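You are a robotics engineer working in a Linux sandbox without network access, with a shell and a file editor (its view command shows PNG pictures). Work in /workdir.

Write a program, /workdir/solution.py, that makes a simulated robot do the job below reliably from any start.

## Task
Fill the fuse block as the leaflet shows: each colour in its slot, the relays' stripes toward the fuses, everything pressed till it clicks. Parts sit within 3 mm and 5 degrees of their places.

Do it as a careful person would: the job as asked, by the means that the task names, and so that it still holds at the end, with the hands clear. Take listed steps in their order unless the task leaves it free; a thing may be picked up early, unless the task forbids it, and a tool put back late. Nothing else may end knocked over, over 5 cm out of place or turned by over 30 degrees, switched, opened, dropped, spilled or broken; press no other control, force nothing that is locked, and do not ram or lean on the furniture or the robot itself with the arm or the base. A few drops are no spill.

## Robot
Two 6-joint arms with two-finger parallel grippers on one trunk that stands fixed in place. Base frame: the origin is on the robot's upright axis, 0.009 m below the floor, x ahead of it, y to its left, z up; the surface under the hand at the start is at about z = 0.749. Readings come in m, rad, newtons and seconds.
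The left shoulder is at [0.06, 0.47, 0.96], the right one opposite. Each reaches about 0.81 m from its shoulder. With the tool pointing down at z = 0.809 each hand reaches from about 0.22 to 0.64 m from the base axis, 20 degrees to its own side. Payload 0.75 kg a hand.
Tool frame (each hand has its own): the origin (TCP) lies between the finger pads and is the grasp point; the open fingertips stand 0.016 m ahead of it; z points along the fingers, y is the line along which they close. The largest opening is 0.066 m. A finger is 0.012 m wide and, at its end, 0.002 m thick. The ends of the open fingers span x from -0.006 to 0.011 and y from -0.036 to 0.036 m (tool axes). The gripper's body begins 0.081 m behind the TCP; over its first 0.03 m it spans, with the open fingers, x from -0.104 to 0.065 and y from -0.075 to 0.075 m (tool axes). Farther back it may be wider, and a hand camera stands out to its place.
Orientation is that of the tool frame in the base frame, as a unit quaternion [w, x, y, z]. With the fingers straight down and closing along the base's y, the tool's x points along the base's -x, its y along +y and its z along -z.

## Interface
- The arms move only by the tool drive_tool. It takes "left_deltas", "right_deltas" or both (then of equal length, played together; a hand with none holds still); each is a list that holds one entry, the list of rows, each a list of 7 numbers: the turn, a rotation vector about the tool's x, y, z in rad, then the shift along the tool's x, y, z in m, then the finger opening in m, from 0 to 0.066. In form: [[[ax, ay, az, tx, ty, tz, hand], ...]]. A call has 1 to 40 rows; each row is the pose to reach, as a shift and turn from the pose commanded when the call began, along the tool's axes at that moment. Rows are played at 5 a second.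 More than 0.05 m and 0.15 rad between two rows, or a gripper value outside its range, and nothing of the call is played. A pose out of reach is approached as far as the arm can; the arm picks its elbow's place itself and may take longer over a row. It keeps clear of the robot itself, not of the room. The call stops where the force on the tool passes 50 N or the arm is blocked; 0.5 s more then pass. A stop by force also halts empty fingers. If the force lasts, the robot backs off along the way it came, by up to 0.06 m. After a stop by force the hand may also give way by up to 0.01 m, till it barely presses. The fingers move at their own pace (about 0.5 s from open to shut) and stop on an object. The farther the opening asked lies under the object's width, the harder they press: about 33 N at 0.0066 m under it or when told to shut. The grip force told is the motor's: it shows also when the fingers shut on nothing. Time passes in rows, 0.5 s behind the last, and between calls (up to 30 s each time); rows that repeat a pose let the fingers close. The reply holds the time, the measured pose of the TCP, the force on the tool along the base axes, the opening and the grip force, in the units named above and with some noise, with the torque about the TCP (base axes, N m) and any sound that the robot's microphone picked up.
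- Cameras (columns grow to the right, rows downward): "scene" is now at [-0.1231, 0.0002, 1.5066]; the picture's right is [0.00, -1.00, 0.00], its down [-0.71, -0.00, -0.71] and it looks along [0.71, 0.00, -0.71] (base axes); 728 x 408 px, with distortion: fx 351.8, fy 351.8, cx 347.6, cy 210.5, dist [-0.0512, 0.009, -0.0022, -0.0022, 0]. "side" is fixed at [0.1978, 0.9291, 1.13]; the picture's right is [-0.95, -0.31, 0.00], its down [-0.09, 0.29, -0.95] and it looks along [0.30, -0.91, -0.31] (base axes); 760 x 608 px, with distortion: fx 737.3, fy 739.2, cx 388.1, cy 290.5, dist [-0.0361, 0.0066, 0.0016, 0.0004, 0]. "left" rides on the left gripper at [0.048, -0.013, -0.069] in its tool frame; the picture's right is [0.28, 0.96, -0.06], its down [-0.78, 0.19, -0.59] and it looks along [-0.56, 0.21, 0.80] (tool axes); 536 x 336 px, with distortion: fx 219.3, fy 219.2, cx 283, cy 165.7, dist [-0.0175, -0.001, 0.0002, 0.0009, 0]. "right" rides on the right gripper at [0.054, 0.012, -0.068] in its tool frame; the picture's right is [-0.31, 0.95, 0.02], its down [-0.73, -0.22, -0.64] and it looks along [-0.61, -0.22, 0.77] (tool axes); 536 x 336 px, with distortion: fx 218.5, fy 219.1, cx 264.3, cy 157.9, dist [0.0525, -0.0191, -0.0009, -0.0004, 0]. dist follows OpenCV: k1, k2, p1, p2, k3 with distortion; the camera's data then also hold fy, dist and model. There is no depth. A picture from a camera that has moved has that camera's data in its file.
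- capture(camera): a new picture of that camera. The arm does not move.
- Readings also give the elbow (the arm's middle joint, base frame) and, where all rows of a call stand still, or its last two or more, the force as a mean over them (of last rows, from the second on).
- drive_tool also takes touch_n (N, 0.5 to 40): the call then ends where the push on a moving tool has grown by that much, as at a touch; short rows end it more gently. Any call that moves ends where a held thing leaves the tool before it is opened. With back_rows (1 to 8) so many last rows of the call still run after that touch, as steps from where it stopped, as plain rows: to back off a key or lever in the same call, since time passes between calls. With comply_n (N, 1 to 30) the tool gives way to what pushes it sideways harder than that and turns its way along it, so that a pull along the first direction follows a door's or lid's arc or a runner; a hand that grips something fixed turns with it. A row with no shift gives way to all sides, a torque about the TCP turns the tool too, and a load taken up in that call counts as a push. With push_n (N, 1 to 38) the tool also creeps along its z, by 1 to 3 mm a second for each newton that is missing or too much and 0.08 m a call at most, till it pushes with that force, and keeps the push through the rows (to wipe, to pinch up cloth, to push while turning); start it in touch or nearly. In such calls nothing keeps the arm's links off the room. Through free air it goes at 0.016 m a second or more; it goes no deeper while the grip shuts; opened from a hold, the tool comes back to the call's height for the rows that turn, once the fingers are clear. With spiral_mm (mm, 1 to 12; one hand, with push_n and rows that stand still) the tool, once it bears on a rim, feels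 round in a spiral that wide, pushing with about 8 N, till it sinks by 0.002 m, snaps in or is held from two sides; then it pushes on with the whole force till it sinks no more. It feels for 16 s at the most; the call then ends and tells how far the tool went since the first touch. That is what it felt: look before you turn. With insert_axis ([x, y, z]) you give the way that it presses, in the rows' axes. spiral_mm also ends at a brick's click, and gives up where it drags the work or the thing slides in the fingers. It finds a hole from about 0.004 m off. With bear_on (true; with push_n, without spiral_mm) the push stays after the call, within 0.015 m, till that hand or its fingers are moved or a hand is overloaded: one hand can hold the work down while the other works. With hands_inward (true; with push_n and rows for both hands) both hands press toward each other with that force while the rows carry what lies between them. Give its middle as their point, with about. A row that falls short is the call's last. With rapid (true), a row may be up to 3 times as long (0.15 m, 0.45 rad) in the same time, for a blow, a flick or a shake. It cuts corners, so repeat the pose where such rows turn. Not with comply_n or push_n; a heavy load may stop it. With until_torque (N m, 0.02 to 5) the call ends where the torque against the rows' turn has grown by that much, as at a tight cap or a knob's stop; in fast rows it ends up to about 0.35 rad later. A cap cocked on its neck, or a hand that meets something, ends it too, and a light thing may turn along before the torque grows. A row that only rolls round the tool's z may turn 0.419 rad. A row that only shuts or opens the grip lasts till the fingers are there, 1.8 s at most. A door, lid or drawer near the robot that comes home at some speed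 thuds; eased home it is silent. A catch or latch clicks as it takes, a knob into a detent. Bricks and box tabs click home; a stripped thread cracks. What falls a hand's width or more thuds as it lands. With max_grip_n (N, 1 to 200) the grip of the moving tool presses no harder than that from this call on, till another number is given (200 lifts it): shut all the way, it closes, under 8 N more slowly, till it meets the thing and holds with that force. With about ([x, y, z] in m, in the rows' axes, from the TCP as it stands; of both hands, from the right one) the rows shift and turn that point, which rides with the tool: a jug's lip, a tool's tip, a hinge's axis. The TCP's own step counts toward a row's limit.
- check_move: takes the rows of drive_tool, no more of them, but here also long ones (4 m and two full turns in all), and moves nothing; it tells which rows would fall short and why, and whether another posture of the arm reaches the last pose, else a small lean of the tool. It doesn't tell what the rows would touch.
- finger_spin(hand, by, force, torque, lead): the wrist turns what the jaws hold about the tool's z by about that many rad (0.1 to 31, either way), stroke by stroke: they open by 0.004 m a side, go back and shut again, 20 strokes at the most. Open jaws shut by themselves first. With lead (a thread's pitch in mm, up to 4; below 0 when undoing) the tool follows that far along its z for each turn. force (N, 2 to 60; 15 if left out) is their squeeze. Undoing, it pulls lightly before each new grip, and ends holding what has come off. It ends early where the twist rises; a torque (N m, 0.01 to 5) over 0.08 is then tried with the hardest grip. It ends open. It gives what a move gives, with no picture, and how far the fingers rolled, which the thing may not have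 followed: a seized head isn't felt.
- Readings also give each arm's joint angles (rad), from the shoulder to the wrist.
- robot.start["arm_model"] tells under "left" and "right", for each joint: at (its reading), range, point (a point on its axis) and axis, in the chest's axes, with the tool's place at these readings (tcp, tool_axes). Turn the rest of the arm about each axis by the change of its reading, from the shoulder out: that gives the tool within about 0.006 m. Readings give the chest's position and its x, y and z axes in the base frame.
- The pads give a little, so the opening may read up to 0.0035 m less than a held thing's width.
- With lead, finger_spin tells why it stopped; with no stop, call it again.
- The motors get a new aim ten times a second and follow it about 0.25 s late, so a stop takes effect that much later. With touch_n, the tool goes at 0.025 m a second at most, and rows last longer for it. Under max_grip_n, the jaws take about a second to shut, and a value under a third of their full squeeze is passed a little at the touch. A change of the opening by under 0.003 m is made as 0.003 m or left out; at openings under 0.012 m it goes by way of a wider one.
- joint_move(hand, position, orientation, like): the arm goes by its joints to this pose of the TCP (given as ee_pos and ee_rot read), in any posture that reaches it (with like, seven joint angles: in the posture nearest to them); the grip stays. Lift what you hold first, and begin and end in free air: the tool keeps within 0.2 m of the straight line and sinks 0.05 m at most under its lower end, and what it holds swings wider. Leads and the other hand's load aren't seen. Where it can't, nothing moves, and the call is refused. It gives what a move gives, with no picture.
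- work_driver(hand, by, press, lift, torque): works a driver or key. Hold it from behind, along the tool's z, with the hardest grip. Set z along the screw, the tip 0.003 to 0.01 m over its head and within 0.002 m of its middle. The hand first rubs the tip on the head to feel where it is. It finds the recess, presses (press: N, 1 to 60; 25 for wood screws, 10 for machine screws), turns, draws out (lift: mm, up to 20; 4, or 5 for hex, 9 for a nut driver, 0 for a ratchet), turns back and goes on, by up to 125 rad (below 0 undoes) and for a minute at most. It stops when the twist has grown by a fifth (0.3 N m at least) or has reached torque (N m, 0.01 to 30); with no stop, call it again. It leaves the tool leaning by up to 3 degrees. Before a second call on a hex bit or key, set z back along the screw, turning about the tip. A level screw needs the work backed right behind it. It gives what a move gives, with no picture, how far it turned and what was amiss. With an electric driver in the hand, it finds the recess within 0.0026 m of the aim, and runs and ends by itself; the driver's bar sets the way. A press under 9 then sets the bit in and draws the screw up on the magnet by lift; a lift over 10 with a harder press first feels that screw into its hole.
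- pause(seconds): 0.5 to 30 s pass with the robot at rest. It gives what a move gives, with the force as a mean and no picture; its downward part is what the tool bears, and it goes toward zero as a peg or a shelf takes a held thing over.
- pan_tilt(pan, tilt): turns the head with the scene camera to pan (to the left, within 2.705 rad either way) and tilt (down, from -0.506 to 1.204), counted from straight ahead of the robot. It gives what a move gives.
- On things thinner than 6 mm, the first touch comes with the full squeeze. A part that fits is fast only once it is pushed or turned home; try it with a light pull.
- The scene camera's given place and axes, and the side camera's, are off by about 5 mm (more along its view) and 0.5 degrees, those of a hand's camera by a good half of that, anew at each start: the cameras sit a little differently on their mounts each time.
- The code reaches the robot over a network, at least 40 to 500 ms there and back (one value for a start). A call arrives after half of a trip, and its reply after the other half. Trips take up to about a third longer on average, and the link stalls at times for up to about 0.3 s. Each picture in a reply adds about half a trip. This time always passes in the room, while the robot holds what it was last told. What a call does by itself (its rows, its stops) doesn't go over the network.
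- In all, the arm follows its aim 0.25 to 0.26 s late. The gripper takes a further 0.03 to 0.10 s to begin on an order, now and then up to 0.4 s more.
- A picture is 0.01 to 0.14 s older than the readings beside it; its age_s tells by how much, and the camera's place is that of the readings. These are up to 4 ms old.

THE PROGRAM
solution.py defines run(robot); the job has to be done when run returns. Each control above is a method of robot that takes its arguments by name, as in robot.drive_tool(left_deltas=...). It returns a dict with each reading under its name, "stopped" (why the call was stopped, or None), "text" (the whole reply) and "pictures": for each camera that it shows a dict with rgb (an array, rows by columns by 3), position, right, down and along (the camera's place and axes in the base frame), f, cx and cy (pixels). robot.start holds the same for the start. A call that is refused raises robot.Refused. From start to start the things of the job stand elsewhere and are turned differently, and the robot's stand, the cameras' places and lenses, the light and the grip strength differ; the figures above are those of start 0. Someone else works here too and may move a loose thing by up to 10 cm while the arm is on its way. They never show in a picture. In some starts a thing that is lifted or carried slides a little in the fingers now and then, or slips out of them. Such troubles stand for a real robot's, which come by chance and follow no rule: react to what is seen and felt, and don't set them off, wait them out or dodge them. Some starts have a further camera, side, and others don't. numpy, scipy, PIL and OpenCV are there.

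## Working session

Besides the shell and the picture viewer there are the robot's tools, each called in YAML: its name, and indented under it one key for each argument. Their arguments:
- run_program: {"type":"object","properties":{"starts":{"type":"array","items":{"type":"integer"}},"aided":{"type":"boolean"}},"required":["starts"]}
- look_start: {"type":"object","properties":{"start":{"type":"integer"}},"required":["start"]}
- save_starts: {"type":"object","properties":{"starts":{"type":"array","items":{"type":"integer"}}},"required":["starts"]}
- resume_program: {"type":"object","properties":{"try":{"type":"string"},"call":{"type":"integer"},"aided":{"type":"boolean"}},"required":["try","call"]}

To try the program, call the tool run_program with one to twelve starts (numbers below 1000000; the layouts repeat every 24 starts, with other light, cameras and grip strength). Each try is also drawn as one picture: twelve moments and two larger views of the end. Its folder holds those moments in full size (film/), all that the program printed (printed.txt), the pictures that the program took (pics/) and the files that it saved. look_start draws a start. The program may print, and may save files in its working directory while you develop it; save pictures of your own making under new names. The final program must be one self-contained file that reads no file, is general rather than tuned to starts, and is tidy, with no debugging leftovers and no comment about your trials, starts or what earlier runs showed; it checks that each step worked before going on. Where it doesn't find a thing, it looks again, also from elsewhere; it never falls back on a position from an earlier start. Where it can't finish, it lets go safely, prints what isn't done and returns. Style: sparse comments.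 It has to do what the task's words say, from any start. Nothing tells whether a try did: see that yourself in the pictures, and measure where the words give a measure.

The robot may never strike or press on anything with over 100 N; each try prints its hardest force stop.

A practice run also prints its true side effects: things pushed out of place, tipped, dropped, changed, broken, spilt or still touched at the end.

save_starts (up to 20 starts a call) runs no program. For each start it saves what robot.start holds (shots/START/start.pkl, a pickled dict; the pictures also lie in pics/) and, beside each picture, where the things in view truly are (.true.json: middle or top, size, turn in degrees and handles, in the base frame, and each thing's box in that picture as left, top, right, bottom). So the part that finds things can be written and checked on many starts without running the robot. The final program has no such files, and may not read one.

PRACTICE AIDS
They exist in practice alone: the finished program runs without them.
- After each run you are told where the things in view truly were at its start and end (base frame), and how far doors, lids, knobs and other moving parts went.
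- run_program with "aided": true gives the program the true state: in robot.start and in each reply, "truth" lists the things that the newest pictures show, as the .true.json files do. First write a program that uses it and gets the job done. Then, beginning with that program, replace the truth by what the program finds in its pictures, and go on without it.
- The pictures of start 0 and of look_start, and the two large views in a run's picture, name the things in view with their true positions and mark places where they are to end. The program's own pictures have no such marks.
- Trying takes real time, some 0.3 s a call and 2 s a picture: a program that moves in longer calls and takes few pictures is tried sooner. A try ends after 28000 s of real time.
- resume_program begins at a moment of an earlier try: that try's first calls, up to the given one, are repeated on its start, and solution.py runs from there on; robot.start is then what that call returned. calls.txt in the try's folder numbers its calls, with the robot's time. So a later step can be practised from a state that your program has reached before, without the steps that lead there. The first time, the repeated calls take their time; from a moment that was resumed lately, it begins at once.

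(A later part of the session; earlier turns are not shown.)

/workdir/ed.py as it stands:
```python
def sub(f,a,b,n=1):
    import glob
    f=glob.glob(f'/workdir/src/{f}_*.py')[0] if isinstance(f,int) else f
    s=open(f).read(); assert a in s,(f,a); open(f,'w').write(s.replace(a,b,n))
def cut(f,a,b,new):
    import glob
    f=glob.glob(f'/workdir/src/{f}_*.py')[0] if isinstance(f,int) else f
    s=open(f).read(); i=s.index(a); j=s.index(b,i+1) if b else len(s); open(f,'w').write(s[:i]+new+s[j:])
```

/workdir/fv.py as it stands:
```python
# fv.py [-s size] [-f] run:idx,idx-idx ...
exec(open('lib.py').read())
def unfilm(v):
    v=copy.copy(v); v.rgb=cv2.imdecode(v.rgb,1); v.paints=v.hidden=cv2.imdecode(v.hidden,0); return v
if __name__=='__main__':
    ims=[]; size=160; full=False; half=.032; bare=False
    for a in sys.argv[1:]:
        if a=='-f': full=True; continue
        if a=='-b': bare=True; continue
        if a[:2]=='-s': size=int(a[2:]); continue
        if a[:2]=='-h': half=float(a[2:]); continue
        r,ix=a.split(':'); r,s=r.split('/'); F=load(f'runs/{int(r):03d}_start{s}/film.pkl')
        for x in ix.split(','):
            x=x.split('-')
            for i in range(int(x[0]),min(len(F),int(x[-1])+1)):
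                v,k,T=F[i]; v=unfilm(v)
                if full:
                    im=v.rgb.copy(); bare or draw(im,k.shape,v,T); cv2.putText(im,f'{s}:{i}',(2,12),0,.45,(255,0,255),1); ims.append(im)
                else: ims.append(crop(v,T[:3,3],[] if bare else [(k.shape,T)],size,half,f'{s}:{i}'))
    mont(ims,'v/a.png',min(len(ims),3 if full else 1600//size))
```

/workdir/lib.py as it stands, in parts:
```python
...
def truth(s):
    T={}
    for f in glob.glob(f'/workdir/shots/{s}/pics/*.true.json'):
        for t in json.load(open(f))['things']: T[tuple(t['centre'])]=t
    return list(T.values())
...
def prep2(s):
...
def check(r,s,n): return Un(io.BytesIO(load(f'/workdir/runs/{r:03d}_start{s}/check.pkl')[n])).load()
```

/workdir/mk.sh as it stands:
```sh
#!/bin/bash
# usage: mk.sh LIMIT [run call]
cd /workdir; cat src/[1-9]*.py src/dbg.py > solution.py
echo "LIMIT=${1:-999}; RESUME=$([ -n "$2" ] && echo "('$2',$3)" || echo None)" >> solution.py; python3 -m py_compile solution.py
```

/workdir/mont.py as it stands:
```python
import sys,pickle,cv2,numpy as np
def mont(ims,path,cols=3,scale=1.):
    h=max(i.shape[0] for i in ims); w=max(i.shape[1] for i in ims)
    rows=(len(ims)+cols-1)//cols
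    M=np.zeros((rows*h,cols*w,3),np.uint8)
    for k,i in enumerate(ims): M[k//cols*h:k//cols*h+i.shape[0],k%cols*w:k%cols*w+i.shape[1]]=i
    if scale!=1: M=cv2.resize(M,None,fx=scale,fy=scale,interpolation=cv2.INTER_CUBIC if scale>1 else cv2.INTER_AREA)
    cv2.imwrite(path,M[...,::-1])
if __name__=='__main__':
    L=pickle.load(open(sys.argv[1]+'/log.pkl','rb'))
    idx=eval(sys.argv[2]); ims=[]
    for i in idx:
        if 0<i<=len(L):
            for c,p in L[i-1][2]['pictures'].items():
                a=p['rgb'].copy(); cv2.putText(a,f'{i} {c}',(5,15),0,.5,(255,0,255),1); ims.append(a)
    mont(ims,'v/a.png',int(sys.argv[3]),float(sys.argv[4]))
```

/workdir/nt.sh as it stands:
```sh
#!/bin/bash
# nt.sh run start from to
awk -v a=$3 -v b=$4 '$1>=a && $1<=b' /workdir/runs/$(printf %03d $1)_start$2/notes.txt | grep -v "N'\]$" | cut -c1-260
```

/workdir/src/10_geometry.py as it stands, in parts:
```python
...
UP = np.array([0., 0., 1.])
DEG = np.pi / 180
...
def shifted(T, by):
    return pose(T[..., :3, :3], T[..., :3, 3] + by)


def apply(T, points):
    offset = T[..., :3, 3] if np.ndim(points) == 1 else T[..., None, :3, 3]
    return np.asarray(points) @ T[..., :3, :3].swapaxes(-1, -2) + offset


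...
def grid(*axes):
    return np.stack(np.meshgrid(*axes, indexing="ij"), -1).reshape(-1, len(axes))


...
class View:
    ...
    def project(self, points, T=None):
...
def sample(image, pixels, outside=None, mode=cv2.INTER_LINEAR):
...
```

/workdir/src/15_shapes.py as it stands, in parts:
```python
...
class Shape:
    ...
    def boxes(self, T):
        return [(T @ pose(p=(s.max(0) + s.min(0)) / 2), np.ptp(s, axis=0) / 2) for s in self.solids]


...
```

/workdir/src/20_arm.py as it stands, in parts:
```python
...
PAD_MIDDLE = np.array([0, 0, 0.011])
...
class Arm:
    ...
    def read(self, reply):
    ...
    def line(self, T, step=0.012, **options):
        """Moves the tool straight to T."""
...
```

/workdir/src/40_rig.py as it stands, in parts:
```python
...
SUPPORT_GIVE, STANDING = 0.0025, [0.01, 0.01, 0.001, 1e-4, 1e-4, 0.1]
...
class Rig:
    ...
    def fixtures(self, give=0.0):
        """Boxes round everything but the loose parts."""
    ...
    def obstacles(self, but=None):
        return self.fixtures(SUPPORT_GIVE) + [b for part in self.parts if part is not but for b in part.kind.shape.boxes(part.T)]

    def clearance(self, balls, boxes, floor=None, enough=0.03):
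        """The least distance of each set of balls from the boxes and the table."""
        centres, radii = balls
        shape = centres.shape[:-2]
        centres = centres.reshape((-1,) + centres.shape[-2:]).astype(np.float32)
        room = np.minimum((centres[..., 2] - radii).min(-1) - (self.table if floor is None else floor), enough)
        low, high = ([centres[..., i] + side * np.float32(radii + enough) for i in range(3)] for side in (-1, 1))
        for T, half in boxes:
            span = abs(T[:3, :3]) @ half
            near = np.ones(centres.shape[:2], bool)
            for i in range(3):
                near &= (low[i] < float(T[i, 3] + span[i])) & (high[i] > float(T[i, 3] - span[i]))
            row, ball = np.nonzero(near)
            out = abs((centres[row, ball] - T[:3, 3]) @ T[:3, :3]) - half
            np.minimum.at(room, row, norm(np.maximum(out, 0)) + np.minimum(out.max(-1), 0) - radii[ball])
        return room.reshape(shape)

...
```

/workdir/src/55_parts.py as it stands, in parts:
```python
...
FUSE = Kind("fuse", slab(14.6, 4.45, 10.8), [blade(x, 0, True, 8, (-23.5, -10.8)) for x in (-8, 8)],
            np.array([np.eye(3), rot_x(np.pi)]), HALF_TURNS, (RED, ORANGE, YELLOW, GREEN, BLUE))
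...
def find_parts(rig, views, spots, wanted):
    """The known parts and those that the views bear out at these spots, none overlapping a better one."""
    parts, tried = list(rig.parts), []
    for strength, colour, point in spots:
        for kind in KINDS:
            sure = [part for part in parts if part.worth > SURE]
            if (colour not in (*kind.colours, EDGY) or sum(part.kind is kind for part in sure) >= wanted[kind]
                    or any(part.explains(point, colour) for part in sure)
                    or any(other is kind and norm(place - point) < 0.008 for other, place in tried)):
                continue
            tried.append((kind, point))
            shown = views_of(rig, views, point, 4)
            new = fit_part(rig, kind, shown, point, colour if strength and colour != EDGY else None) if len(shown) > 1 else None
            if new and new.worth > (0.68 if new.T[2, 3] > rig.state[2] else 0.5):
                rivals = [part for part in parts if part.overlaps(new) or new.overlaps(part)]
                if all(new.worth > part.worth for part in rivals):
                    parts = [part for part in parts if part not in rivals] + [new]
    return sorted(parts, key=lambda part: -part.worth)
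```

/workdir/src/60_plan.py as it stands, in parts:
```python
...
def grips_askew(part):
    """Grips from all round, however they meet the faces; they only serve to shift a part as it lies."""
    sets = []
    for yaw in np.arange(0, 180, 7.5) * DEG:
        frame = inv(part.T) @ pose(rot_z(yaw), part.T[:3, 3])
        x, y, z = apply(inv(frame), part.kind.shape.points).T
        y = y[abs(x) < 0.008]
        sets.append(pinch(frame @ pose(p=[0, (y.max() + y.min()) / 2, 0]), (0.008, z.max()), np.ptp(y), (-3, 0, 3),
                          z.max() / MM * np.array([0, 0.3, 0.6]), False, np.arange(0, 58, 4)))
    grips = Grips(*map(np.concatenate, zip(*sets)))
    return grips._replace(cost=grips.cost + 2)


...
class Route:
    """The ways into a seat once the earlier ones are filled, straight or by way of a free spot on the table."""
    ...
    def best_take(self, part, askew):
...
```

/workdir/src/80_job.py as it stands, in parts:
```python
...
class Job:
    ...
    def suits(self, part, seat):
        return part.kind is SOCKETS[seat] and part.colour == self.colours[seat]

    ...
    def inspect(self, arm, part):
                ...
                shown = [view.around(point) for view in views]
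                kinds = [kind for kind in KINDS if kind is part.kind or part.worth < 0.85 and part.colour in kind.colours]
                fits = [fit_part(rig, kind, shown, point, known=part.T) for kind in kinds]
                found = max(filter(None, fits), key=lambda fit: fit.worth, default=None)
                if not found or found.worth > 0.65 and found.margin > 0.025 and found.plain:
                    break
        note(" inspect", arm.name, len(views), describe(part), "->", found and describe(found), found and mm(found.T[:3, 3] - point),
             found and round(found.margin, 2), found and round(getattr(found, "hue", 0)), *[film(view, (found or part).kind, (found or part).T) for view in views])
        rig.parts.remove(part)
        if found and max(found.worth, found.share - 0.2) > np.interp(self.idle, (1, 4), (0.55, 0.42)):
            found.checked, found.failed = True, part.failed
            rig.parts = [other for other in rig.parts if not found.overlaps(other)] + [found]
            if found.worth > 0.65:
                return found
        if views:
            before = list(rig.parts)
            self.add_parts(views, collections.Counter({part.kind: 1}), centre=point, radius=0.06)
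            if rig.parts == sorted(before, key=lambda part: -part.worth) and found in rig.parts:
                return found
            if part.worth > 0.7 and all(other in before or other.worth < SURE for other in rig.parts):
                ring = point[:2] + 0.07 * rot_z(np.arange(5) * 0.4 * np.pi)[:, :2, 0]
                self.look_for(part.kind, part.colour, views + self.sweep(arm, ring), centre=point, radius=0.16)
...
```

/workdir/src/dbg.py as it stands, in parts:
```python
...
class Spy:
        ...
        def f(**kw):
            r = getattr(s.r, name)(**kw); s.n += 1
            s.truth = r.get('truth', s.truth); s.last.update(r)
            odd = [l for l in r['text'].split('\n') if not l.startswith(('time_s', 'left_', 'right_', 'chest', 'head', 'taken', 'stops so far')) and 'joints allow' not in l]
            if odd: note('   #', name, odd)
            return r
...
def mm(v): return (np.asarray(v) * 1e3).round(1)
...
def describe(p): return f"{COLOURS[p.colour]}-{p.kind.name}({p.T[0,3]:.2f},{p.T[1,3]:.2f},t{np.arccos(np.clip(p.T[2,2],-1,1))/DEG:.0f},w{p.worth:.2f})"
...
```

View /workdir/runs/034_start45/film.png

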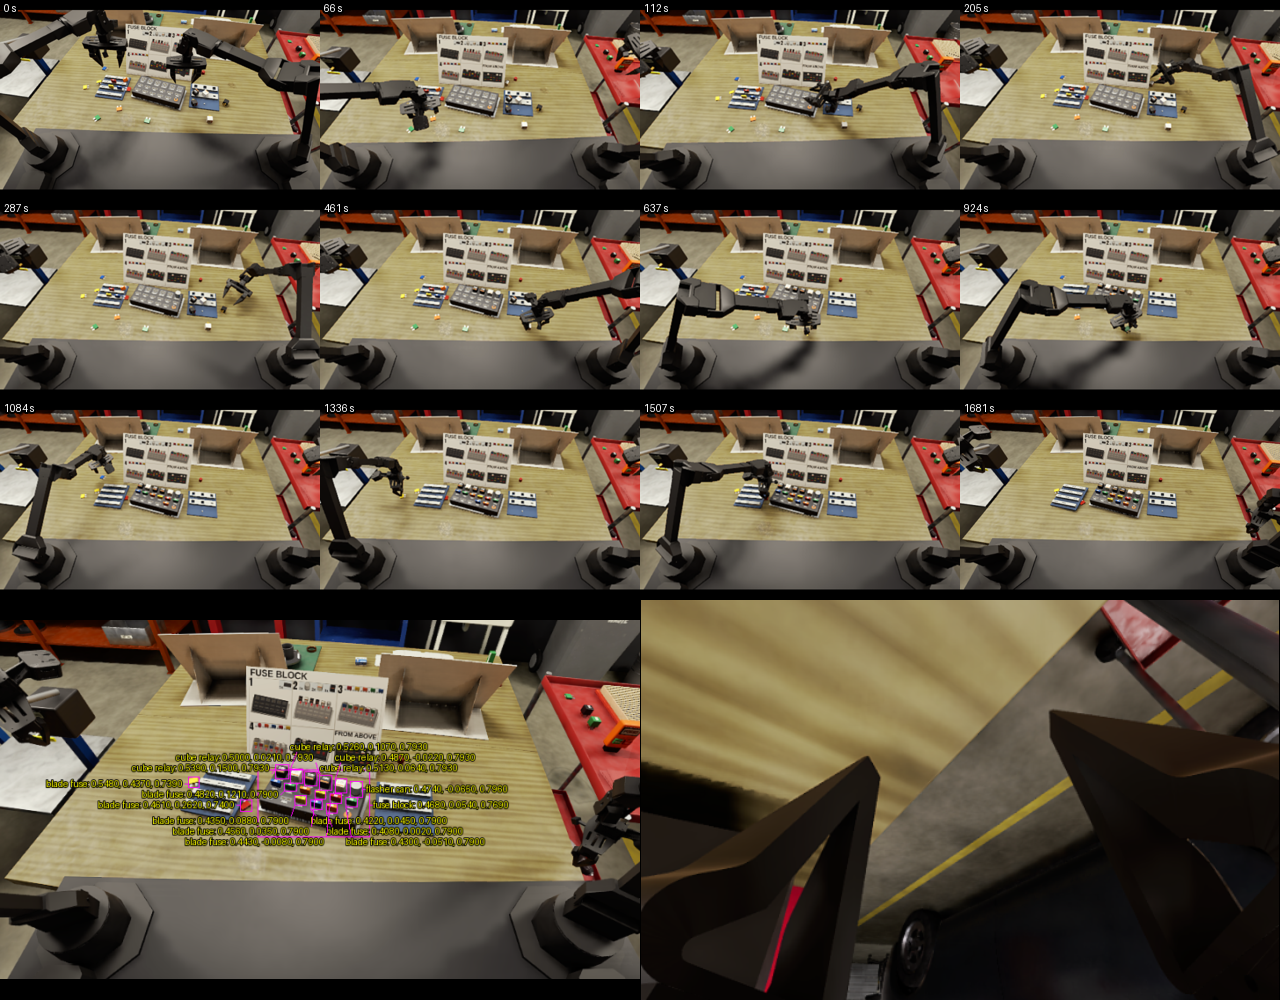

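```bash
cd /workdir && grep -n "AREA" src/*.py | head -20; cat > t63.py <<'E'
exec(open('lib.py').read())
ims=[]
for s in (0,3,5,8,11,14,17,21):
    D,rig=prep2(s); v=D['scene2']
    P=grid([rig.table],np.arange(-.8,.8,.004),np.arange(.1,.9,.004))[:,::-1].reshape(400,200,3)
    a=np.ascontiguousarray(sample(v.rgb,v.project(P)).astype(np.uint8))
    for y in (-.6,.6): cv2.line(a,(0,int((y+.8)/.004)),(200,int((y+.8)/.004)),(255,0,255),1)
    cv2.line(a,(int(.1/.004),0),(int(.1/.004),400),(255,0,255),1)
    ims.append(a)
mont(ims,'v/a.png',8)
print(max(abs(t['centre'][1]) for s in S for t in truth(s)),min(t['centre'][0] for s in S for t in truth(s)))
E
python3 t63.py
```

```text
src/10_geometry.py:22:AREA = np.array([[0.18, -0.66], [0.84, 0.66]])
src/15_shapes.py:148:    xs, ys = (np.arange(a, b, step) for a, b in AREA.T)
src/30_block.py:45:        word = cv2.resize(np.array(canvas.crop(canvas.getbbox())), size, interpolation=cv2.INTER_AREA)[::-1]
src/30_block.py:74:    drawn = cv2.GaussianBlur(cv2.resize(drawn, view.size[::-1], interpolation=cv2.INTER_AREA), (0, 0), 0.8)
src/40_rig.py:278:            if (self.search_leaflet(view) and self.search_block(view, AREA.mean(0), 0.24, np.arange(0, 180, 3) * DEG)
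src/50_trays.py:24:        centre = np.r_[AREA[0] + np.array(pixel) * step, rig.table]
src/55_parts.py:73:    return sorted(((votes[k, v, u, c], c, np.r_[AREA[0] + step * np.array([u, v]), heights[k]]) for k, v, u, c in peaks),
0.561 0.216
```

View /workdir/v/a.png

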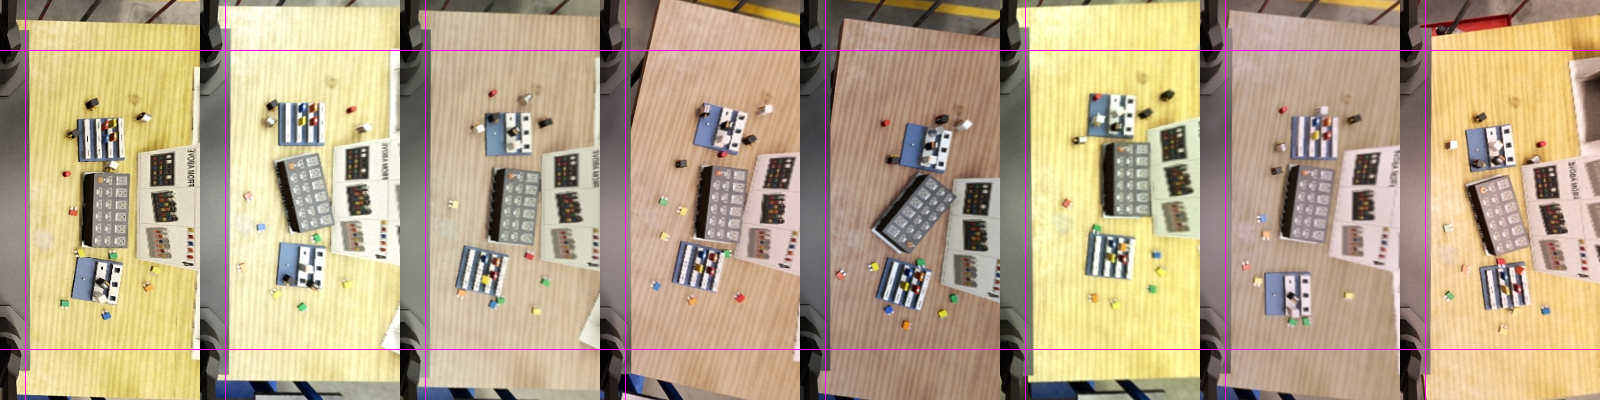

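```bash
cd /workdir && python3 - <<'E'
from ed import *
sub(55,"(0.68 if new.T[2, 3] > rig.state[2] else 0.5)","(0.68 if new.T[2, 3] > rig.state[2] or abs(new.T[1, 3]) > 0.6 else 0.5)")
sub(80,"found.share - 0.2) > np.interp(self.idle, (1, 4), (0.55, 0.42)):","found.share - 0.2) > min(0.55, enough):")
sub(80,"""        rig.parts.remove(part)
        if found and max(""","""        rig.parts.remove(part)
        enough = np.interp(self.idle, (1, 4), (0.65, 0.42))
        if found and max(""")
sub(80,"""            if found.worth > 0.65:
                return found""","""            if found.worth > enough:
                return found""")
sub(40,"""        return self.fixtures(SUPPORT_GIVE) + [b""","""        # A fuse that shows only in part may lie under a tray and prop it up.
        give = -0.01 if but and but.kind is FUSE and but.share < 0.6 else SUPPORT_GIVE
        return self.fixtures(give) + [b""")
E
./mk.sh 7 033_start45 768
```

```text
(no output)
```

resume_program:
  try: "runs/033_start45"
  call: 768

```text
start 45: the program ran to its end; ended at 1707 s after 167 calls; force stops 0; side effects: the hand isn't clear of pdc box; picture: runs/035_start45/film.png
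truly, at the start (base frame, m): fuse block middle [0.468, 0.054, 0.769], turned -107.0 degrees; cube relay middle [0.4, -0.143, 0.757], turned 91.0 degrees; cube relay middle [0.454, -0.21, 0.763], turned 39.0 degrees; cube relay middle [0.462, -0.156, 0.763], turned 40.0 degrees; cube relay middle [0.404, -0.323, 0.749], turned 149.0 degrees; cube relay middle [0.302, -0.219, 0.749], turned -1.0 degrees; flasher can middle [0.614, -0.163, 0.75], turned -118.0 degrees; blade fuse middle [0.674, 0.43, 0.739], turned 165.0 degrees; blade fuse middle [0.289, 0.107, 0.739], turned -104.0 degrees; blade fuse middle [0.36, 0.271, 0.739], turned -75.0 degrees; blade fuse middle [0.508, 0.508, 0.739], turned -164.0 degrees; blade fuse middle [0.496, 0.244, 0.742], turned -5.0 degrees; blade fuse middle [0.292, 0.38, 0.739], turned 45.0 degrees; blade fuse middle [0.493, 0.339, 0.762], turned -98.0 degrees; blade fuse middle [0.536, 0.333, 0.762], turned -98.0 degrees; blade fuse middle [0.547, 0.435, 0.741], turned 112.0 degrees
truly, at the end (base frame, m): fuse block middle [0.468, 0.054, 0.769], turned -107.0 degrees; cube relay middle [0.513, 0.064, 0.793], turned -107.0 degrees; cube relay middle [0.487, -0.022, 0.793], turned -107.0 degrees; cube relay middle [0.539, 0.15, 0.793], turned -107.0 degrees; cube relay middle [0.5, 0.021, 0.793], turned -108.0 degrees; cube relay middle [0.526, 0.107, 0.793], turned -108.0 degrees; flasher can middle [0.474, -0.065, 0.796], turned 72.0 degrees; blade fuse middle [0.422, 0.045, 0.79], turned 73.0 degrees; blade fuse middle [0.482, 0.121, 0.79], turned 73.0 degrees; blade fuse middle [0.408, 0.002, 0.79], turned 73.0 degrees; blade fuse middle [0.435, 0.088, 0.79], turned 73.0 degrees; blade fuse middle [0.46, 0.259, 0.74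], turned -43.0 degrees; blade fuse middle [0.43, -0.051, 0.79], turned 73.0 degrees; blade fuse middle [0.456, 0.035, 0.79], turned -107.0 degrees; blade fuse middle [0.443, -0.008, 0.79], turned 73.0 degrees; blade fuse middle [0.547, 0.436, 0.739], turned 111.0 degrees
A step failed: the grip missed
cut short
steps 8
```

```bash
cd /workdir && python3 sm.py 35; ./nt.sh 35 45 800 1000 | grep -v "withdraw" | head -70; python3 fv.py -s260 -h.06 35/45:19-30
```

```text
## runs/035_start45 935 1706.7 ==== seat 13 fuse red cpu 96 wall 337 rss 293
768 s13 red-fuse Il5:(0.49,0.24,t90,w0.49)f0 stock stock
792 s13 red-fuse Il5:(0.49,0.24,t90,w0.49)f5 stock
802 s13 red-fuse Il5:(0.49,0.24,t90,w0.48)f10 stock
812 s13 red-fuse stock
859 s13 red-fuse stock
906 s13 red-fuse Il5:(0.49,0.24,t90,w0.50)f15 T7.9/0/90 hov0.41 TROUBLE the grip missed
925 s13 red-fuse Il5:red-fuse(0.49,0.24,t90,w0.50)>blue-fuse(0.50,0.26,t180,w0.27)f21 stock
935 s13 red-fuse
802 1451.7  inspect left 5 red-fuse(0.49,0.24,t90,w0.51) -> red-fuse(0.49,0.24,t90,w0.49) [ 0.2 -0.  -0.1] 0.07 3 f5 f6 f7 f8 f9
802 1451.7 stock red-fuse(0.49,0.24,t90,w0.51)
802 1451.7 ==== seat 13 fuse red cpu 31 wall 84 rss 261
802 1451.7  plan 8.1 0 red-fuse(0.49,0.24,t90,w0.51)
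812 1476.0  inspect left 5 red-fuse(0.49,0.24,t90,w0.51) -> red-fuse(0.49,0.24,t90,w0.48) [-0.1 -0.1  0.1] 0.06 3 f10 f11 f12 f13 f14
812 1476.0 stock
812 1476.0 ==== seat 13 fuse red cpu 41 wall 112 rss 261
859 1556.6 outline 0.58 [-0.8 -4.  -0.5  0.  -0.  10.9]
859 1556.6 tray 6490.578125 [0.57 0.5 ] [ 5.7 -0.8  2.9]
859 1556.6 tray 6170.3115234375 [0.49 0.73] [ 6.9 -1.   1.8]
859 1556.6 stock red-cap(0.65,-0.22,t0,w0.95) yellow-fuse(0.55,0.44,t97,w0.83) red-fuse(0.49,0.24,t90,w0.53)
859 1556.6 ==== seat 13 fuse red cpu 61 wall 196 rss 293
859 1556.6  plan 7.9 0 red-fuse(0.49,0.24,t90,w0.53)
906 1635.6 outline 0.56 [ -1.    3.8  -0.7   0.    0.  -37.8]
906 1635.6 tray 6467.265625 [0.72 0.54] [ 6.3 -1.1  3.9]
906 1635.6 tray 6420.9677734375 [0.57 0.69] [ 6.4 -1.3  0.8]
906 1635.6 stock red-cap(0.65,-0.22,t0,w0.95) yellow-fuse(0.55,0.44,t97,w0.83) red-fuse(0.49,0.24,t90,w0.55)
906 1635.6 ==== seat 13 fuse red cpu 80 wall 272 rss 293
906 1635.6  plan 7.8 0 red-fuse(0.49,0.24,t90,w0.55)
916 1671.7  inspect left 5 red-fuse(0.49,0.24,t90,w0.55) -> red-fuse(0.49,0.24,t90,w0.50) [ 0.8 -0.2 -0.2] 0.08 3 f15 f16 f17 f18 f19
916 1671.7  take 7.9 tilt 0 90 lean 0  [-0. -1.  5.] 29.2 42.2
918 1676.5   hover 0.41 [ 0.1 -0.5 -0.5] f20
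919 1678.5     settle [-0.8 -0.6 -1. ]
920 1680.4     settle [ -4.9   1.6 -14.9]
921 1682.0     settle [ -5.4   2.1 -10.1]
922 1683.3   shut -29.2 [-0.4  1.2  6.2 26.3 12.9  6.5]
925 1687.8 TROUBLE the grip missed 
925 1687.8 ==== seat 13 fuse red cpu 86 wall 314 rss 293
925 1687.8  plan 10.2 0 red-fuse(0.49,0.24,t90,w0.50)
935 1706.7  inspect left 5 red-fuse(0.49,0.24,t90,w0.50) -> blue-fuse(0.50,0.26,t180,w0.27) [ 6.7 16.4  1.4] 0.18 207 f21 f22 f23 f24 f25
935 1706.7 stock red-fuse(0.46,0.26,t90,w0.58)
935 1706.7 ==== seat 13 fuse red cpu 96 wall 337 rss 293
```

View /workdir/v/a.png

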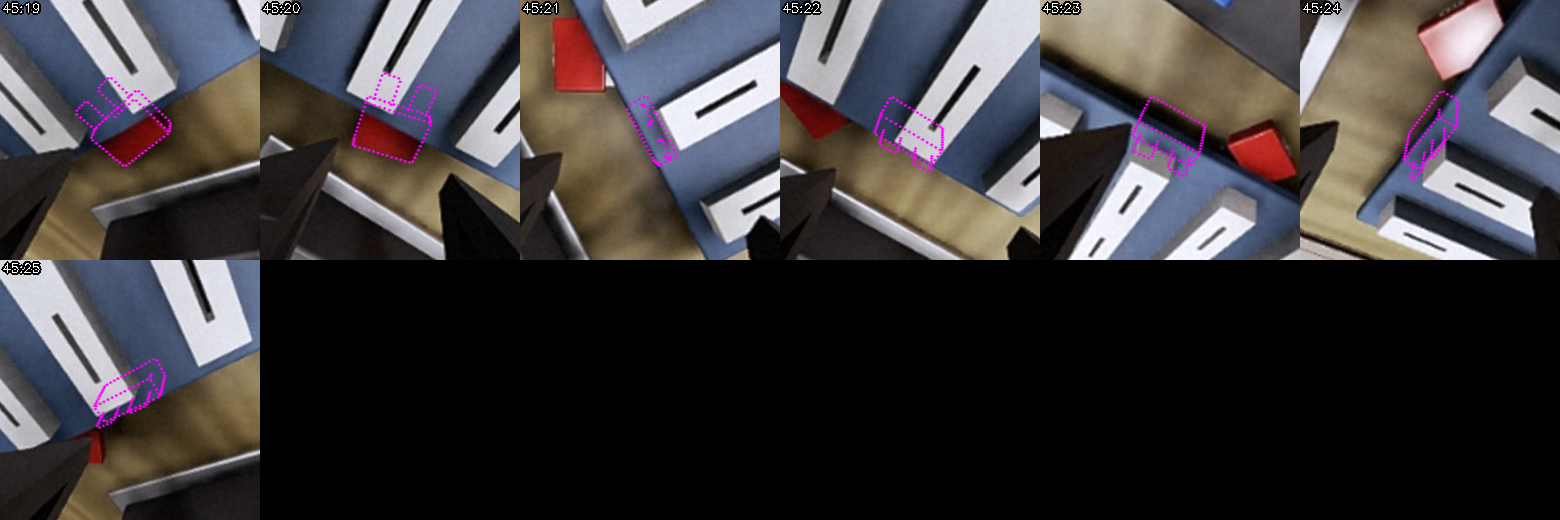

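```bash
cd /workdir && python3 - <<'E'
import re,glob
for d in sorted(glob.glob('runs/025_*')+glob.glob('runs/030_*')+glob.glob('runs/033_*')):
    o=[]
    for m in re.finditer(r'(?m)^(\d+) \S+\s+inspect \w+ \d (\w+)-fuse\(([-\d.]+),([-\d.]+),t(\d+),w\S+ -> \S+ \[([^\]]*)\].* f(\d+)',open(d+'/notes.txt').read()):
        if int(m[5])<25: o.append(f"{m[1]}:t{m[5]}"+str([round(float(x)) for x in m[6].split()]).replace(' ','')+f'f{m[7]}')
    print(d[5:],*o)
E
```

```text
025_start11 735:t0[0,0,-1]f149 830:t0[0,0,-1]f171 860:t0[-1,0,-2]f178 1071:t0[0,0,0]f227
025_start16 478:t0[0,2,-1]f89 487:t0[0,4,-13]f93 535:t0[2,4,-10]f103 592:t0[-2,0,2]f119 761:t0[1,0,-2]f156 825:t0[1,-1,-10]f170
025_start18 400:t0[0,0,-2]f73 429:t0[0,0,-1]f80 459:t0[-1,0,-1]f87 521:t0[0,0,-1]f101
025_start19 380:t0[0,0,0]f67 437:t0[-1,0,-1]f81 559:t0[-2,1,-2]f110 844:t1[-2,-1,-2]f171
025_start7 411:t0[0,0,0]f79 438:t0[0,0,-1]f86 625:t0[0,0,-1]f131
025_start8 345:t0[0,0,-1]f64 569:t0[-3,0,-1]f116 629:t0[-2,-1,-1]f130 661:t0[-3,-1,-1]f137
030_start33 342:t0[1,0,1]f62 403:t1[0,1,0]f76 561:t0[-2,1,1]f114 591:t0[0,0,0]f121 619:t0[-1,0,0]f128
030_start36 540:t0[1,0,0]f106 623:t0[0,-1,0]f125 772:t0[0,0,-1]f145
030_start37 376:t0[0,0,0]f69 494:t0[-1,0,-1]f95 553:t0[-1,1,0]f109 648:t0[-1,0,-1]f130
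030_start38 434:t0[0,0,-2]f78 653:t0[0,0,-3]f127 684:t0[0,1,-2]f134 829:t0[-1,0,-1]f165
030_start39 386:t0[1,0,1]f69 470:t1[0,0,0]f88 501:t0[-2,0,0]f95 583:t0[-1,0,0]f114
030_start41 370:t0[0,0,-2]f68 431:t0[0,0,-2]f82 587:t0[0,-1,-1]f120 646:t0[0,-1,-1]f134
033_start26 279:t0[0,0,0]f45 339:t0[1,0,0]f59 528:t0[0,2,-1]f101 558:t1[0,2,0]f108
033_start44 372:t0[0,0,-1]f62 546:t0[-1,0,0]f100 632:t0[-1,2,-1]f119 699:t0[-1,1,-1]f133
033_start45 357:t0[0,0,0]f64 388:t0[-1,0,0]f71 420:t12[-1,1,-1]f78 530:t0[-3,-4,7]f104
033_start46 434:t0[0,0,0]f76 590:t0[0,0,0]f109 712:t0[0,0,1]f137 799:t0[-1,0,0]f156
033_start47 527:t0[0,0,-1]f97 639:t0[0,0,-1]f123 739:t0[0,0,-1]f144 770:t0[0,0,0]f151
033_start58 367:t0[0,0,0]f63 634:t0[0,0,1]f120 667:t0[-1,0,0]f127 704:t1[-1,0,-1]f134
```

```bash
cd /workdir && python3 sm.py 25/16 | sed -n 9,22p | cut -c1-300; ./nt.sh 33 45 413 445 | cut -c1-200; python3 fv.py -s260 -h.06 25/16:83-94 33/45:76-81
```

```text
257 s2 bla-relay Il3:(0.27,0.03,t90,w0.96)f39 T0.6/52/38 h-3 P27@-0.7 OK
286 s1 whi-relay Ir3:(0.44,-0.23,t90,w0.92)f46 T8.8/43/90z hov0.47 down
306 s1 whi-relay Il3:(0.27,0.03,t90,w0.96)f51 T0.6/52/38 h-4 P33@-0.7 OK
338 s0 bla-relay Il3:(0.33,-0.03,t90,w0.96)f58 T0.9/30/60 h-2 h-4 P33@-0.7 OK
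370 s11 gre-fuse Il3:(0.60,0.23,t90,w0.88)f65 T7.7/0/90 down
390 s11 gre-fuse Ir3:(0.27,0.00,t90,w0.90)f70 T1.3/49/41 h-2 h-3 P33@-1.7 OK
422 s10 red-fuse tight way -13.4 Il3:(0.30,0.49,t90,w0.92)f77 T6.1/46/44 h-2 h-3 P38@3.6 h-9 TAMP 7 f85 P20@835.6 P27@833.8 P33@832.7 TAMPED False [-2.6 -1.6 -0.1] f86 Il3:(0.52,0.02,t1,w0.86)f87 SILENT [-0.0005 0.0018 0.0018] OK
478 s9 yel-fuse Ir4:(0.56,-0.18,t0,w0.69)f90 T13.7/38/38 h-2 h-8 P38@-6.8 h-15 TAMP 9 f99 P20@820.0 TAMPED False [ -2.4 3.8 -13.2] f100 Il3:(0.50,0.07,t90,w0.89)f101 SILENT None
535 s9 yel-fuse Il3:(0.50,0.07,t90,w0.81)f104 T10.6/0/90 down
554 s9 yel-fuse Ir3:(0.27,0.00,t90,w0.88)f109 T1.4/30/60 h-2 h-3 P33@-0.6 OK
584 s8 ora-fuse Ir4:(0.61,-0.23,t0,w0.72)f116 T1.5/54/54 h-3 P33@-2.6 OK
618 s7 gre-fuse Il3:(0.53,0.50,t90,w0.84)f124 T3.1/43/47 h-2 h-3 P27@0.2 OK
650 s6 blu-fuse Il3:(0.32,0.13,t90,w0.89)f131 T2.1/40/50 h0 h-1 h-2 P27@8.8 TWIST 2 8.7 TWIST -2 8.6 h-4 FAILED f139 h2 h1 h1 h-2 P27@3.9 OK
704 s16 ora-fuse Il3:(0.26,0.18,t90,w0.84)f142 T11.4/10/100 down
413 788.6     withdraw [ 1.6 -0.5  2.2] [0.4, -0.6, -3.4] -0.3
414 790.2     withdraw [ 1.5 -0.4  2.1] [0.8, -0.5, -3.4] -0.3
414 790.2 SEATED 9
414 790.2 ==== seat 8 fuse orange cpu 154 wall 1156 rss 745
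414 790.2  plan 0.6 1.6 0 orange-fuse(0.55,0.27,t12,w0.90)
420 799.5  inspect left 3 orange-fuse(0.55,0.27,t12,w0.90) -> orange-fuse(0.55,0.27,t14,w0.90) [-1.2  1.  -1.1] 0.17 30 f76 f77 f78
420 799.5  take 0.6 tilt 26 28 lean 0  [ 0.  0. -1.] 8.9 21.9
422 803.4   hover 0.83 [-0.1  0.1 -0. ] f79
423 805.5     settle [1.4 0.4 1.2]
424 806.6     settle [ 0.   0.2 -0.3]
425 808.6     settle [ 0.2 -0.   0.6]
426 809.7   shut -1.2 [ 0.5 -0.1 -0.6  1.3 -3.5 -2.4]
428 812.0   held 0.73 [-0.  -0.3  0.2] [-0.  0. -0.] f80
430 815.2   held 0.77 [0.3 0.3 0.1] [-0. -0. -0.] f81
430 815.2   block 10 3.8 [-0.3  0.  -0.   1.6]
432 817.7   held 0.7 [0. 0. 0.] [-0. -0. -0.] f82
432 817.7   block 9 5.8 [ 0.2  0.  -0.  -0.3]
433 819.8     settle [0.3 0.2 1.3]
434 821.1     settle [0.3 0.1 0.4]
435 823.1   height -3.6 [-0.8 -0.3] False
436 824.4   press 12 5.9 [3.9, -4.0, 8.0] 156 False
437 825.5   press 20 3.7 [0.7, -2.5, 17.5] 154 False
438 826.7    # drive_tool ['heard: snap']
438 826.7   press 27 -1.3 [4.5, -4.8, 21.1] 151 True
440 828.8   release 12.0 [1.4 1.4 1.4 1.4 1.4 1.4 1.4 1.4 1.4]
441 830.4     withdraw [0.7 0.8 2.2] [-0.1, 0.6, -3.1] -0.3
442 832.0     withdraw [0.5 0.6 2.2] [0.8, -0.2, -2.7] -0.3
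442 832.0 SEATED 8
442 832.0 ==== seat 11 fuse green cpu 158 wall 1219 rss 745
442 832.0  plan 8.2 2.4 1 green-fuse(0.29,0.38,t90,w0.91)
```

View /workdir/v/a.png

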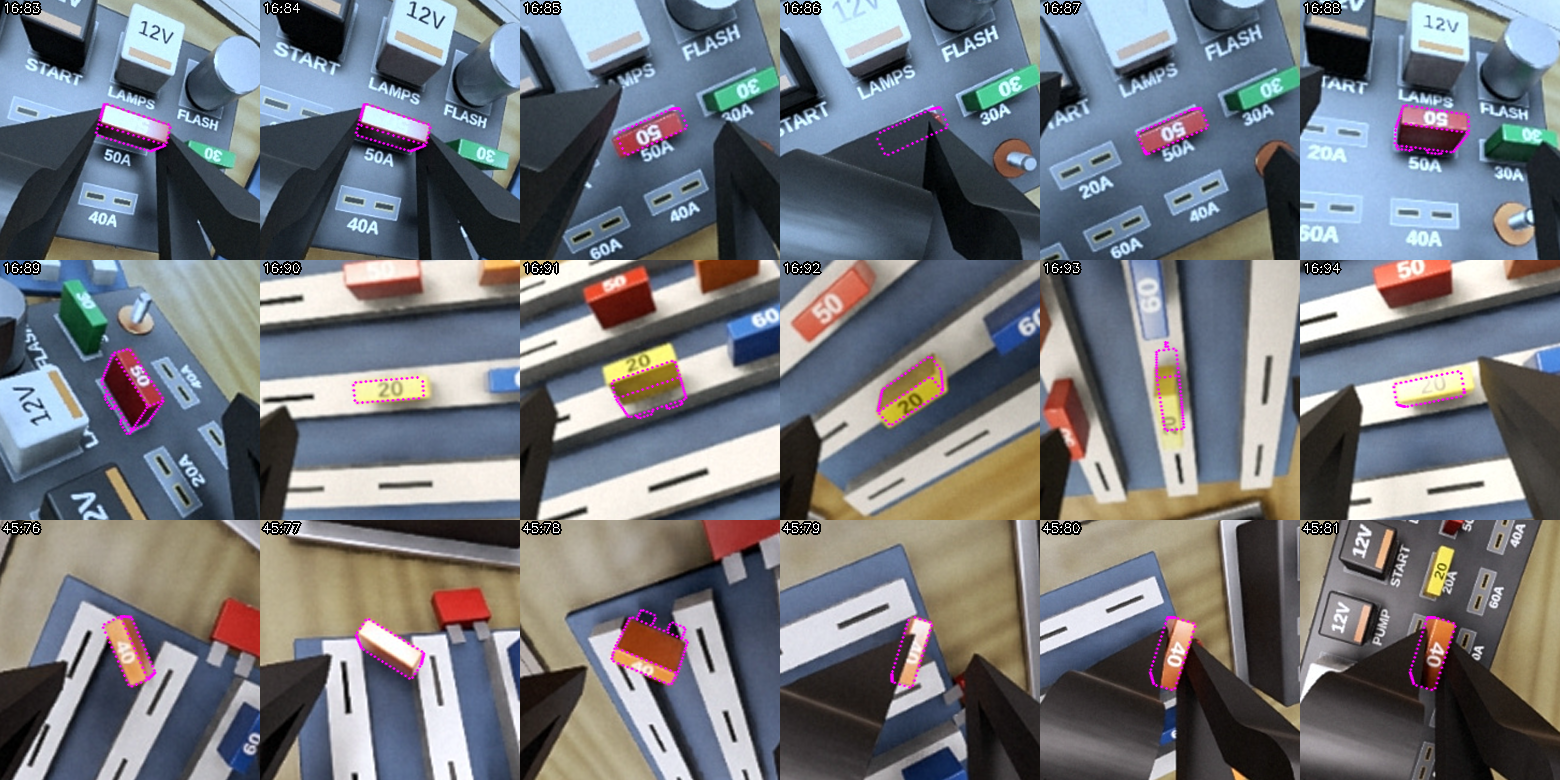

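```bash
cd /workdir && python3 - <<'E'
from ed import *
cut(40,"        # A fuse that shows only in part","    def clearance",'''        boxes = self.fixtures(SUPPORT_GIVE) + [box for part in self.parts if part is not but for box in part.kind.shape.boxes(part.T)]
        if but and but.kind is FUSE and but.share < 0.6:  # it shows only in part, so a tray may lie on it
            boxes += [(shifted(U, UP * 0.006), half + 0.003) for shape, T in self.trays for U, half in shape.boxes(T)
                      if abs(apply(inv(T), but.T[:3, 3])).max() > 0.085]
        return boxes

''')
sub(60,"(0.008, z.max()), np.ptp(y), (-3, 0, 3),","(0.008, z.max()), np.ptp(y), (-9, -3, 0, 3, 9),")
E
cat > t64.py <<'E'
exec(open('lib.py').read())
for r,n in ((35,792),(35,802),(35,859),(35,906),(35,925),(35,935)):
    job=check(r,45,n); rig=job.rig
    for a in rig.arms: a.error=rig.state[rig.share[a]]
    p=[p for p in rig.parts if job.suits(p,13)][0]; route=Route(rig,13); t0=time.time()
    for ask in (False,True):
        t=route.best_take(p,ask); print(n,describe(p),round(p.share,2),ask,round(t.cost,1),mm(apply(t.grip,PAD_MIDDLE)),round(np.arccos(-(p.T @ t.approach)[2, 2]) / DEG),mm(t.width),mm(t.opening),round(time.time()-t0,1), mm(apply(inv(rig.trays[0][1]),p.T[:3,3])))
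E
python3 t64.py
```

```text
792 red-fuse(0.49,0.24,t90,w0.51) 0.51 False 9.6 [-0. -3.  5.] 0 29.2 42.2 0.8 [-96.7   7.6   4.7]
792 red-fuse(0.49,0.24,t90,w0.51) 0.51 True 12.4 [ 0.5 -1.3  3. ] 8 32.1 45.1 5.1 [-96.7   7.6   4.7]
802 red-fuse(0.49,0.24,t90,w0.51) 0.51 False 9.7 [0. 3. 5.] 0 29.2 42.2 1.0 [-96.7   7.4   4.4]
802 red-fuse(0.49,0.24,t90,w0.51) 0.51 True 12.5 [-0.5  2.7  3. ] 8 32.1 45.1 5.2 [-96.7   7.4   4.4]
859 red-fuse(0.49,0.24,t90,w0.53) 0.53 False 9.4 [0. 3. 5.] 0 29.2 42.2 0.7 [-96.6   7.2   4.9]
859 red-fuse(0.49,0.24,t90,w0.53) 0.53 True 12.4 [-0.5  1.3  3. ] 8 31.8 44.8 4.9 [-96.6   7.2   4.9]
906 red-fuse(0.49,0.24,t90,w0.55) 0.55 False 9.4 [0. 3. 5.] 0 29.2 42.2 0.8 [-96.8   8.    4.9]
906 red-fuse(0.49,0.24,t90,w0.55) 0.55 True 12.4 [-0.5  1.3  3. ] 8 31.9 44.9 4.5 [-96.8   8.    4.9]
925 red-fuse(0.49,0.24,t90,w0.50) 0.5 False 10.1 [-0. -4.  5.] 0 29.2 42.2 0.6 [-96.9   7.2   4.7]
925 red-fuse(0.49,0.24,t90,w0.50) 0.5 True 12.6 [ 0.5 -2.7  3. ] 4 32.1 45.1 4.2 [-96.9   7.2   4.7]
935 red-fuse(0.46,0.26,t90,w0.58) 0.58 False inf [-0. -4. -4.] 88 29.2 35.2 0.3 [-87.1  46.7   5.3]
935 red-fuse(0.46,0.26,t90,w0.58) 0.58 True 15.1 [6.4 2.7 6.5] 16 38.7 51.7 4.2 [-87.1  46.7   5.3]
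```

```bash
cd /workdir && python3 - <<'E'
from ed import *
sub(40,"(shifted(U, UP * 0.006), half + 0.003)","(shifted(U, UP * 0.003), half + 0.007)")
sub(80,"np.interp(self.idle, (1, 4), (0.65, 0.42))","np.interp(self.idle, (1, 3), (0.65, 0.44))")
sub(80,"if found.worth > enough:","if found.worth > enough:")
E
python3 t64.py; ./mk.sh 8 033_start45 768
```

```text
792 red-fuse(0.49,0.24,t90,w0.51) 0.51 False 19.5 [-0. -4.  5.] 0 29.2 35.2 0.6 [-96.7   7.6   4.7]
792 red-fuse(0.49,0.24,t90,w0.51) 0.51 True 13.4 [ 1.5 -1.4  8.9] 0 32.1 45.1 4.4 [-96.7   7.6   4.7]
802 red-fuse(0.49,0.24,t90,w0.51) 0.51 False 19.5 [0. 4. 5.] 0 29.2 35.2 0.8 [-96.7   7.4   4.4]
802 red-fuse(0.49,0.24,t90,w0.51) 0.51 True 13.4 [-1.5  1.4  8.9] 0 32.1 45.1 5.1 [-96.7   7.4   4.4]
859 red-fuse(0.49,0.24,t90,w0.53) 0.53 False 17.8 [0. 4. 5.] 10 29.2 35.2 0.7 [-96.6   7.2   4.9]
859 red-fuse(0.49,0.24,t90,w0.53) 0.53 True 13.4 [-1.4  1.3  8.9] 0 31.8 44.8 4.7 [-96.6   7.2   4.9]
906 red-fuse(0.49,0.24,t90,w0.55) 0.55 False 17.8 [0. 4. 5.] 10 29.2 35.2 0.6 [-96.8   8.    4.9]
906 red-fuse(0.49,0.24,t90,w0.55) 0.55 True 13.4 [-1.4  1.3  8.9] 0 31.9 44.9 4.4 [-96.8   8.    4.9]
925 red-fuse(0.49,0.24,t90,w0.50) 0.5 False 18.6 [-0. -4.  5.] 0 29.2 35.2 0.7 [-96.9   7.2   4.7]
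925 red-fuse(0.49,0.24,t90,w0.50) 0.5 True 14.2 [ 2.7 -2.7  8.6] 12 34.3 47.3 4.4 [-96.9   7.2   4.7]
935 red-fuse(0.46,0.26,t90,w0.58) 0.58 False inf [-0. -4. -4.] 88 29.2 35.2 0.4 [-87.1  46.7   5.3]
935 red-fuse(0.46,0.26,t90,w0.58) 0.58 True 25.9 [6.4 2.7 6.5] 16 38.7 51.7 4.2 [-87.1  46.7   5.3]
```

resume_program:
  try: "runs/033_start45"
  call: 768

```text
start 45: the program ran to its end; ended at 1772 s after 190 calls; force stops 0; side effects: none; picture: runs/036_start45/film.png
truly, at the start (base frame, m): fuse block middle [0.468, 0.054, 0.769], turned -107.0 degrees; cube relay middle [0.4, -0.143, 0.757], turned 91.0 degrees; cube relay middle [0.454, -0.21, 0.763], turned 39.0 degrees; cube relay middle [0.462, -0.156, 0.763], turned 40.0 degrees; cube relay middle [0.404, -0.323, 0.749], turned 149.0 degrees; cube relay middle [0.302, -0.219, 0.749], turned -1.0 degrees; flasher can middle [0.614, -0.163, 0.75], turned -118.0 degrees; blade fuse middle [0.674, 0.43, 0.739], turned 165.0 degrees; blade fuse middle [0.289, 0.107, 0.739], turned -104.0 degrees; blade fuse middle [0.36, 0.271, 0.739], turned -75.0 degrees; blade fuse middle [0.508, 0.508, 0.739], turned -164.0 degrees; blade fuse middle [0.496, 0.244, 0.742], turned -5.0 degrees; blade fuse middle [0.292, 0.38, 0.739], turned 45.0 degrees; blade fuse middle [0.493, 0.339, 0.762], turned -98.0 degrees; blade fuse middle [0.536, 0.333, 0.762], turned -98.0 degrees; blade fuse middle [0.547, 0.435, 0.741], turned 112.0 degrees
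truly, at the end (base frame, m): fuse block middle [0.468, 0.054, 0.769], turned -107.0 degrees; cube relay middle [0.513, 0.064, 0.793], turned -107.0 degrees; cube relay middle [0.487, -0.022, 0.793], turned -107.0 degrees; cube relay middle [0.539, 0.15, 0.793], turned -107.0 degrees; cube relay middle [0.5, 0.021, 0.793], turned -108.0 degrees; cube relay middle [0.526, 0.107, 0.793], turned -108.0 degrees; flasher can middle [0.474, -0.065, 0.796], turned 72.0 degrees; blade fuse middle [0.422, 0.045, 0.79], turned 73.0 degrees; blade fuse middle [0.482, 0.121, 0.79], turned 73.0 degrees; blade fuse middle [0.408, 0.002, 0.79], turned 73.0 degrees; blade fuse middle [0.435, 0.088, 0.79], turned 73.0 degrees; blade fuse middle [0.448, 0.131, 0.79], turned 73.0 degrees; blade fuse middle [0.43, -0.051, 0.79], turned 73.0 degrees; blade fuse middle [0.456, 0.035, 0.79], turned -107.0 degrees; blade fuse middle [0.443, -0.008, 0.79], turned 73.0 degrees; blade fuse middle [0.461, 0.175, 0.791], turned 73.0 degrees
solution.py:2105: RuntimeWarning: invalid value encountered in arccos
  note(" take", round(take.cost, 1), "tilt", round(np.arccos(-(part.T @ take.approach)[2, 2]) / DEG), round(np.arccos(-take.grip[2, 2]) / DEG),
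A step failed: cannot convert float NaN to integer
steps 8
```

```bash
cd /workdir && python3 sm.py 36; python3 - <<'E'
from ed import *
sub(80,'round(np.arccos(-(part.T @ take.approach)[2, 2]) / DEG), round(np.arccos(-take.grip[2, 2]) / DEG)','round(np.arccos(-(part.T @ take.approach)[2, 2]*.99999) / DEG), round(np.arccos(-take.grip[2, 2]*.99999) / DEG)')
E
grep -n "arccos" src/[1-9]*.py | cut -c1-170; python3 - <<'E'
import re,glob,numpy as np
W=[];R=[]
for d in glob.glob('/workdir/runs/033_*'):
    t=open(d+'/notes.txt').read()
    W+=[[float(x) for x in m.split()] for m in re.findall(r'withdraw \[([^\]]*)\]',t)]
    R+=[float(x) for x in re.findall(r'release ([\d.]+)',t)]
W=np.array(W); print(len(W),np.percentile(W,[0,1,50,99,100],axis=0)); print(np.unique(R,return_counts=True))
E
```

```text
## runs/036_start45 943 1741.3 ==== seat 0 relay black cpu 93 wall 428 rss 271
768 s13 red-fuse Il5:(0.49,0.24,t90,w0.49)f0 stock stock
792 s13 red-fuse Il5:(0.49,0.24,t90,w0.49)f5 stock
802 s13 red-fuse Il5:(0.49,0.24,t90,w0.50)f10 TROUBLE cannot convert float NaN to integer Traceback (most 
812 s13 red-fuse Il5:(0.49,0.24,t90,w0.50)f15 T15.5/4/86 down
836 s13 red-fuse Il3:(0.27,0.00,t90,w0.90)f21 T1.9/43/47 h-3 h-3 P38@-0.3 h-13 TAMP 0.78 f29 P20@822.4 TAMPED True [-0.6 -0.3 -0.1] OK
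882 s12 yel-fuse Il3:(0.55,0.44,t90,w0.91)f30 T2.7/29/60/L1 h-3 P38@-1.7 OK
916 s17 red-cap Ir3:(0.65,-0.22,t0,w0.92)f37 T0.8/44/44 h-6 P20@1.0 OK
943 s0 bla-relay
src/20_arm.py:98:        q1 = np.arctan2(norm(w[..., :2]), w[..., 2]) - np.arccos((a * a + d * d - b * b) / (2 * a * d)) - ELBOW_BEND
src/20_arm.py:99:        q2 = np.pi - np.arccos((a * a + b * b - d * d) / (2 * a * b)) + ELBOW_BEND
src/20_arm.py:102:                         np.arccos(np.clip(M[..., 0, 0], -1, 1)), self.side * np.arctan2(M[..., 0, 1], M[..., 0, 2])], -1)
src/20_arm.py:123:            bend = np.clip(np.arccos(unit(wrist - home)[:, 2]) - ELBOW_BEND - self.high[1] - self.error[1] + 0.025, 0.14, 1)
src/20_arm.py:126:            angle = np.maximum(0, np.arccos((unit(back) * unit(home)).sum(1)) - np.arccos(np.clip(allowed, -1, 1)))
src/55_parts.py:97:        return np.arccos(min(1, max(*abs(up), norm(up[:2]) * self.round)))
src/80_job.py:208:        note(" take", round(take.cost, 1), "tilt", round(np.arccos(-(part.T @ take.approach)[2, 2]*.99999) / DEG), round(np.arccos(-take.grip[2, 2]*.999
294 [[-3.1   -2.8   -5.1  ]
 [-2.007 -2.107 -3.977]
 [-0.1    0.1    1.   ]
 [ 1.8    2.2    4.328]
 [ 2.8    2.7    5.6  ]]
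(array([ 4.,  5.,  6.,  7.,  8.,  9., 10., 11., 12.]), array([  2,   3,   6,   7,   4,   3,   5,   5, 111]))
```

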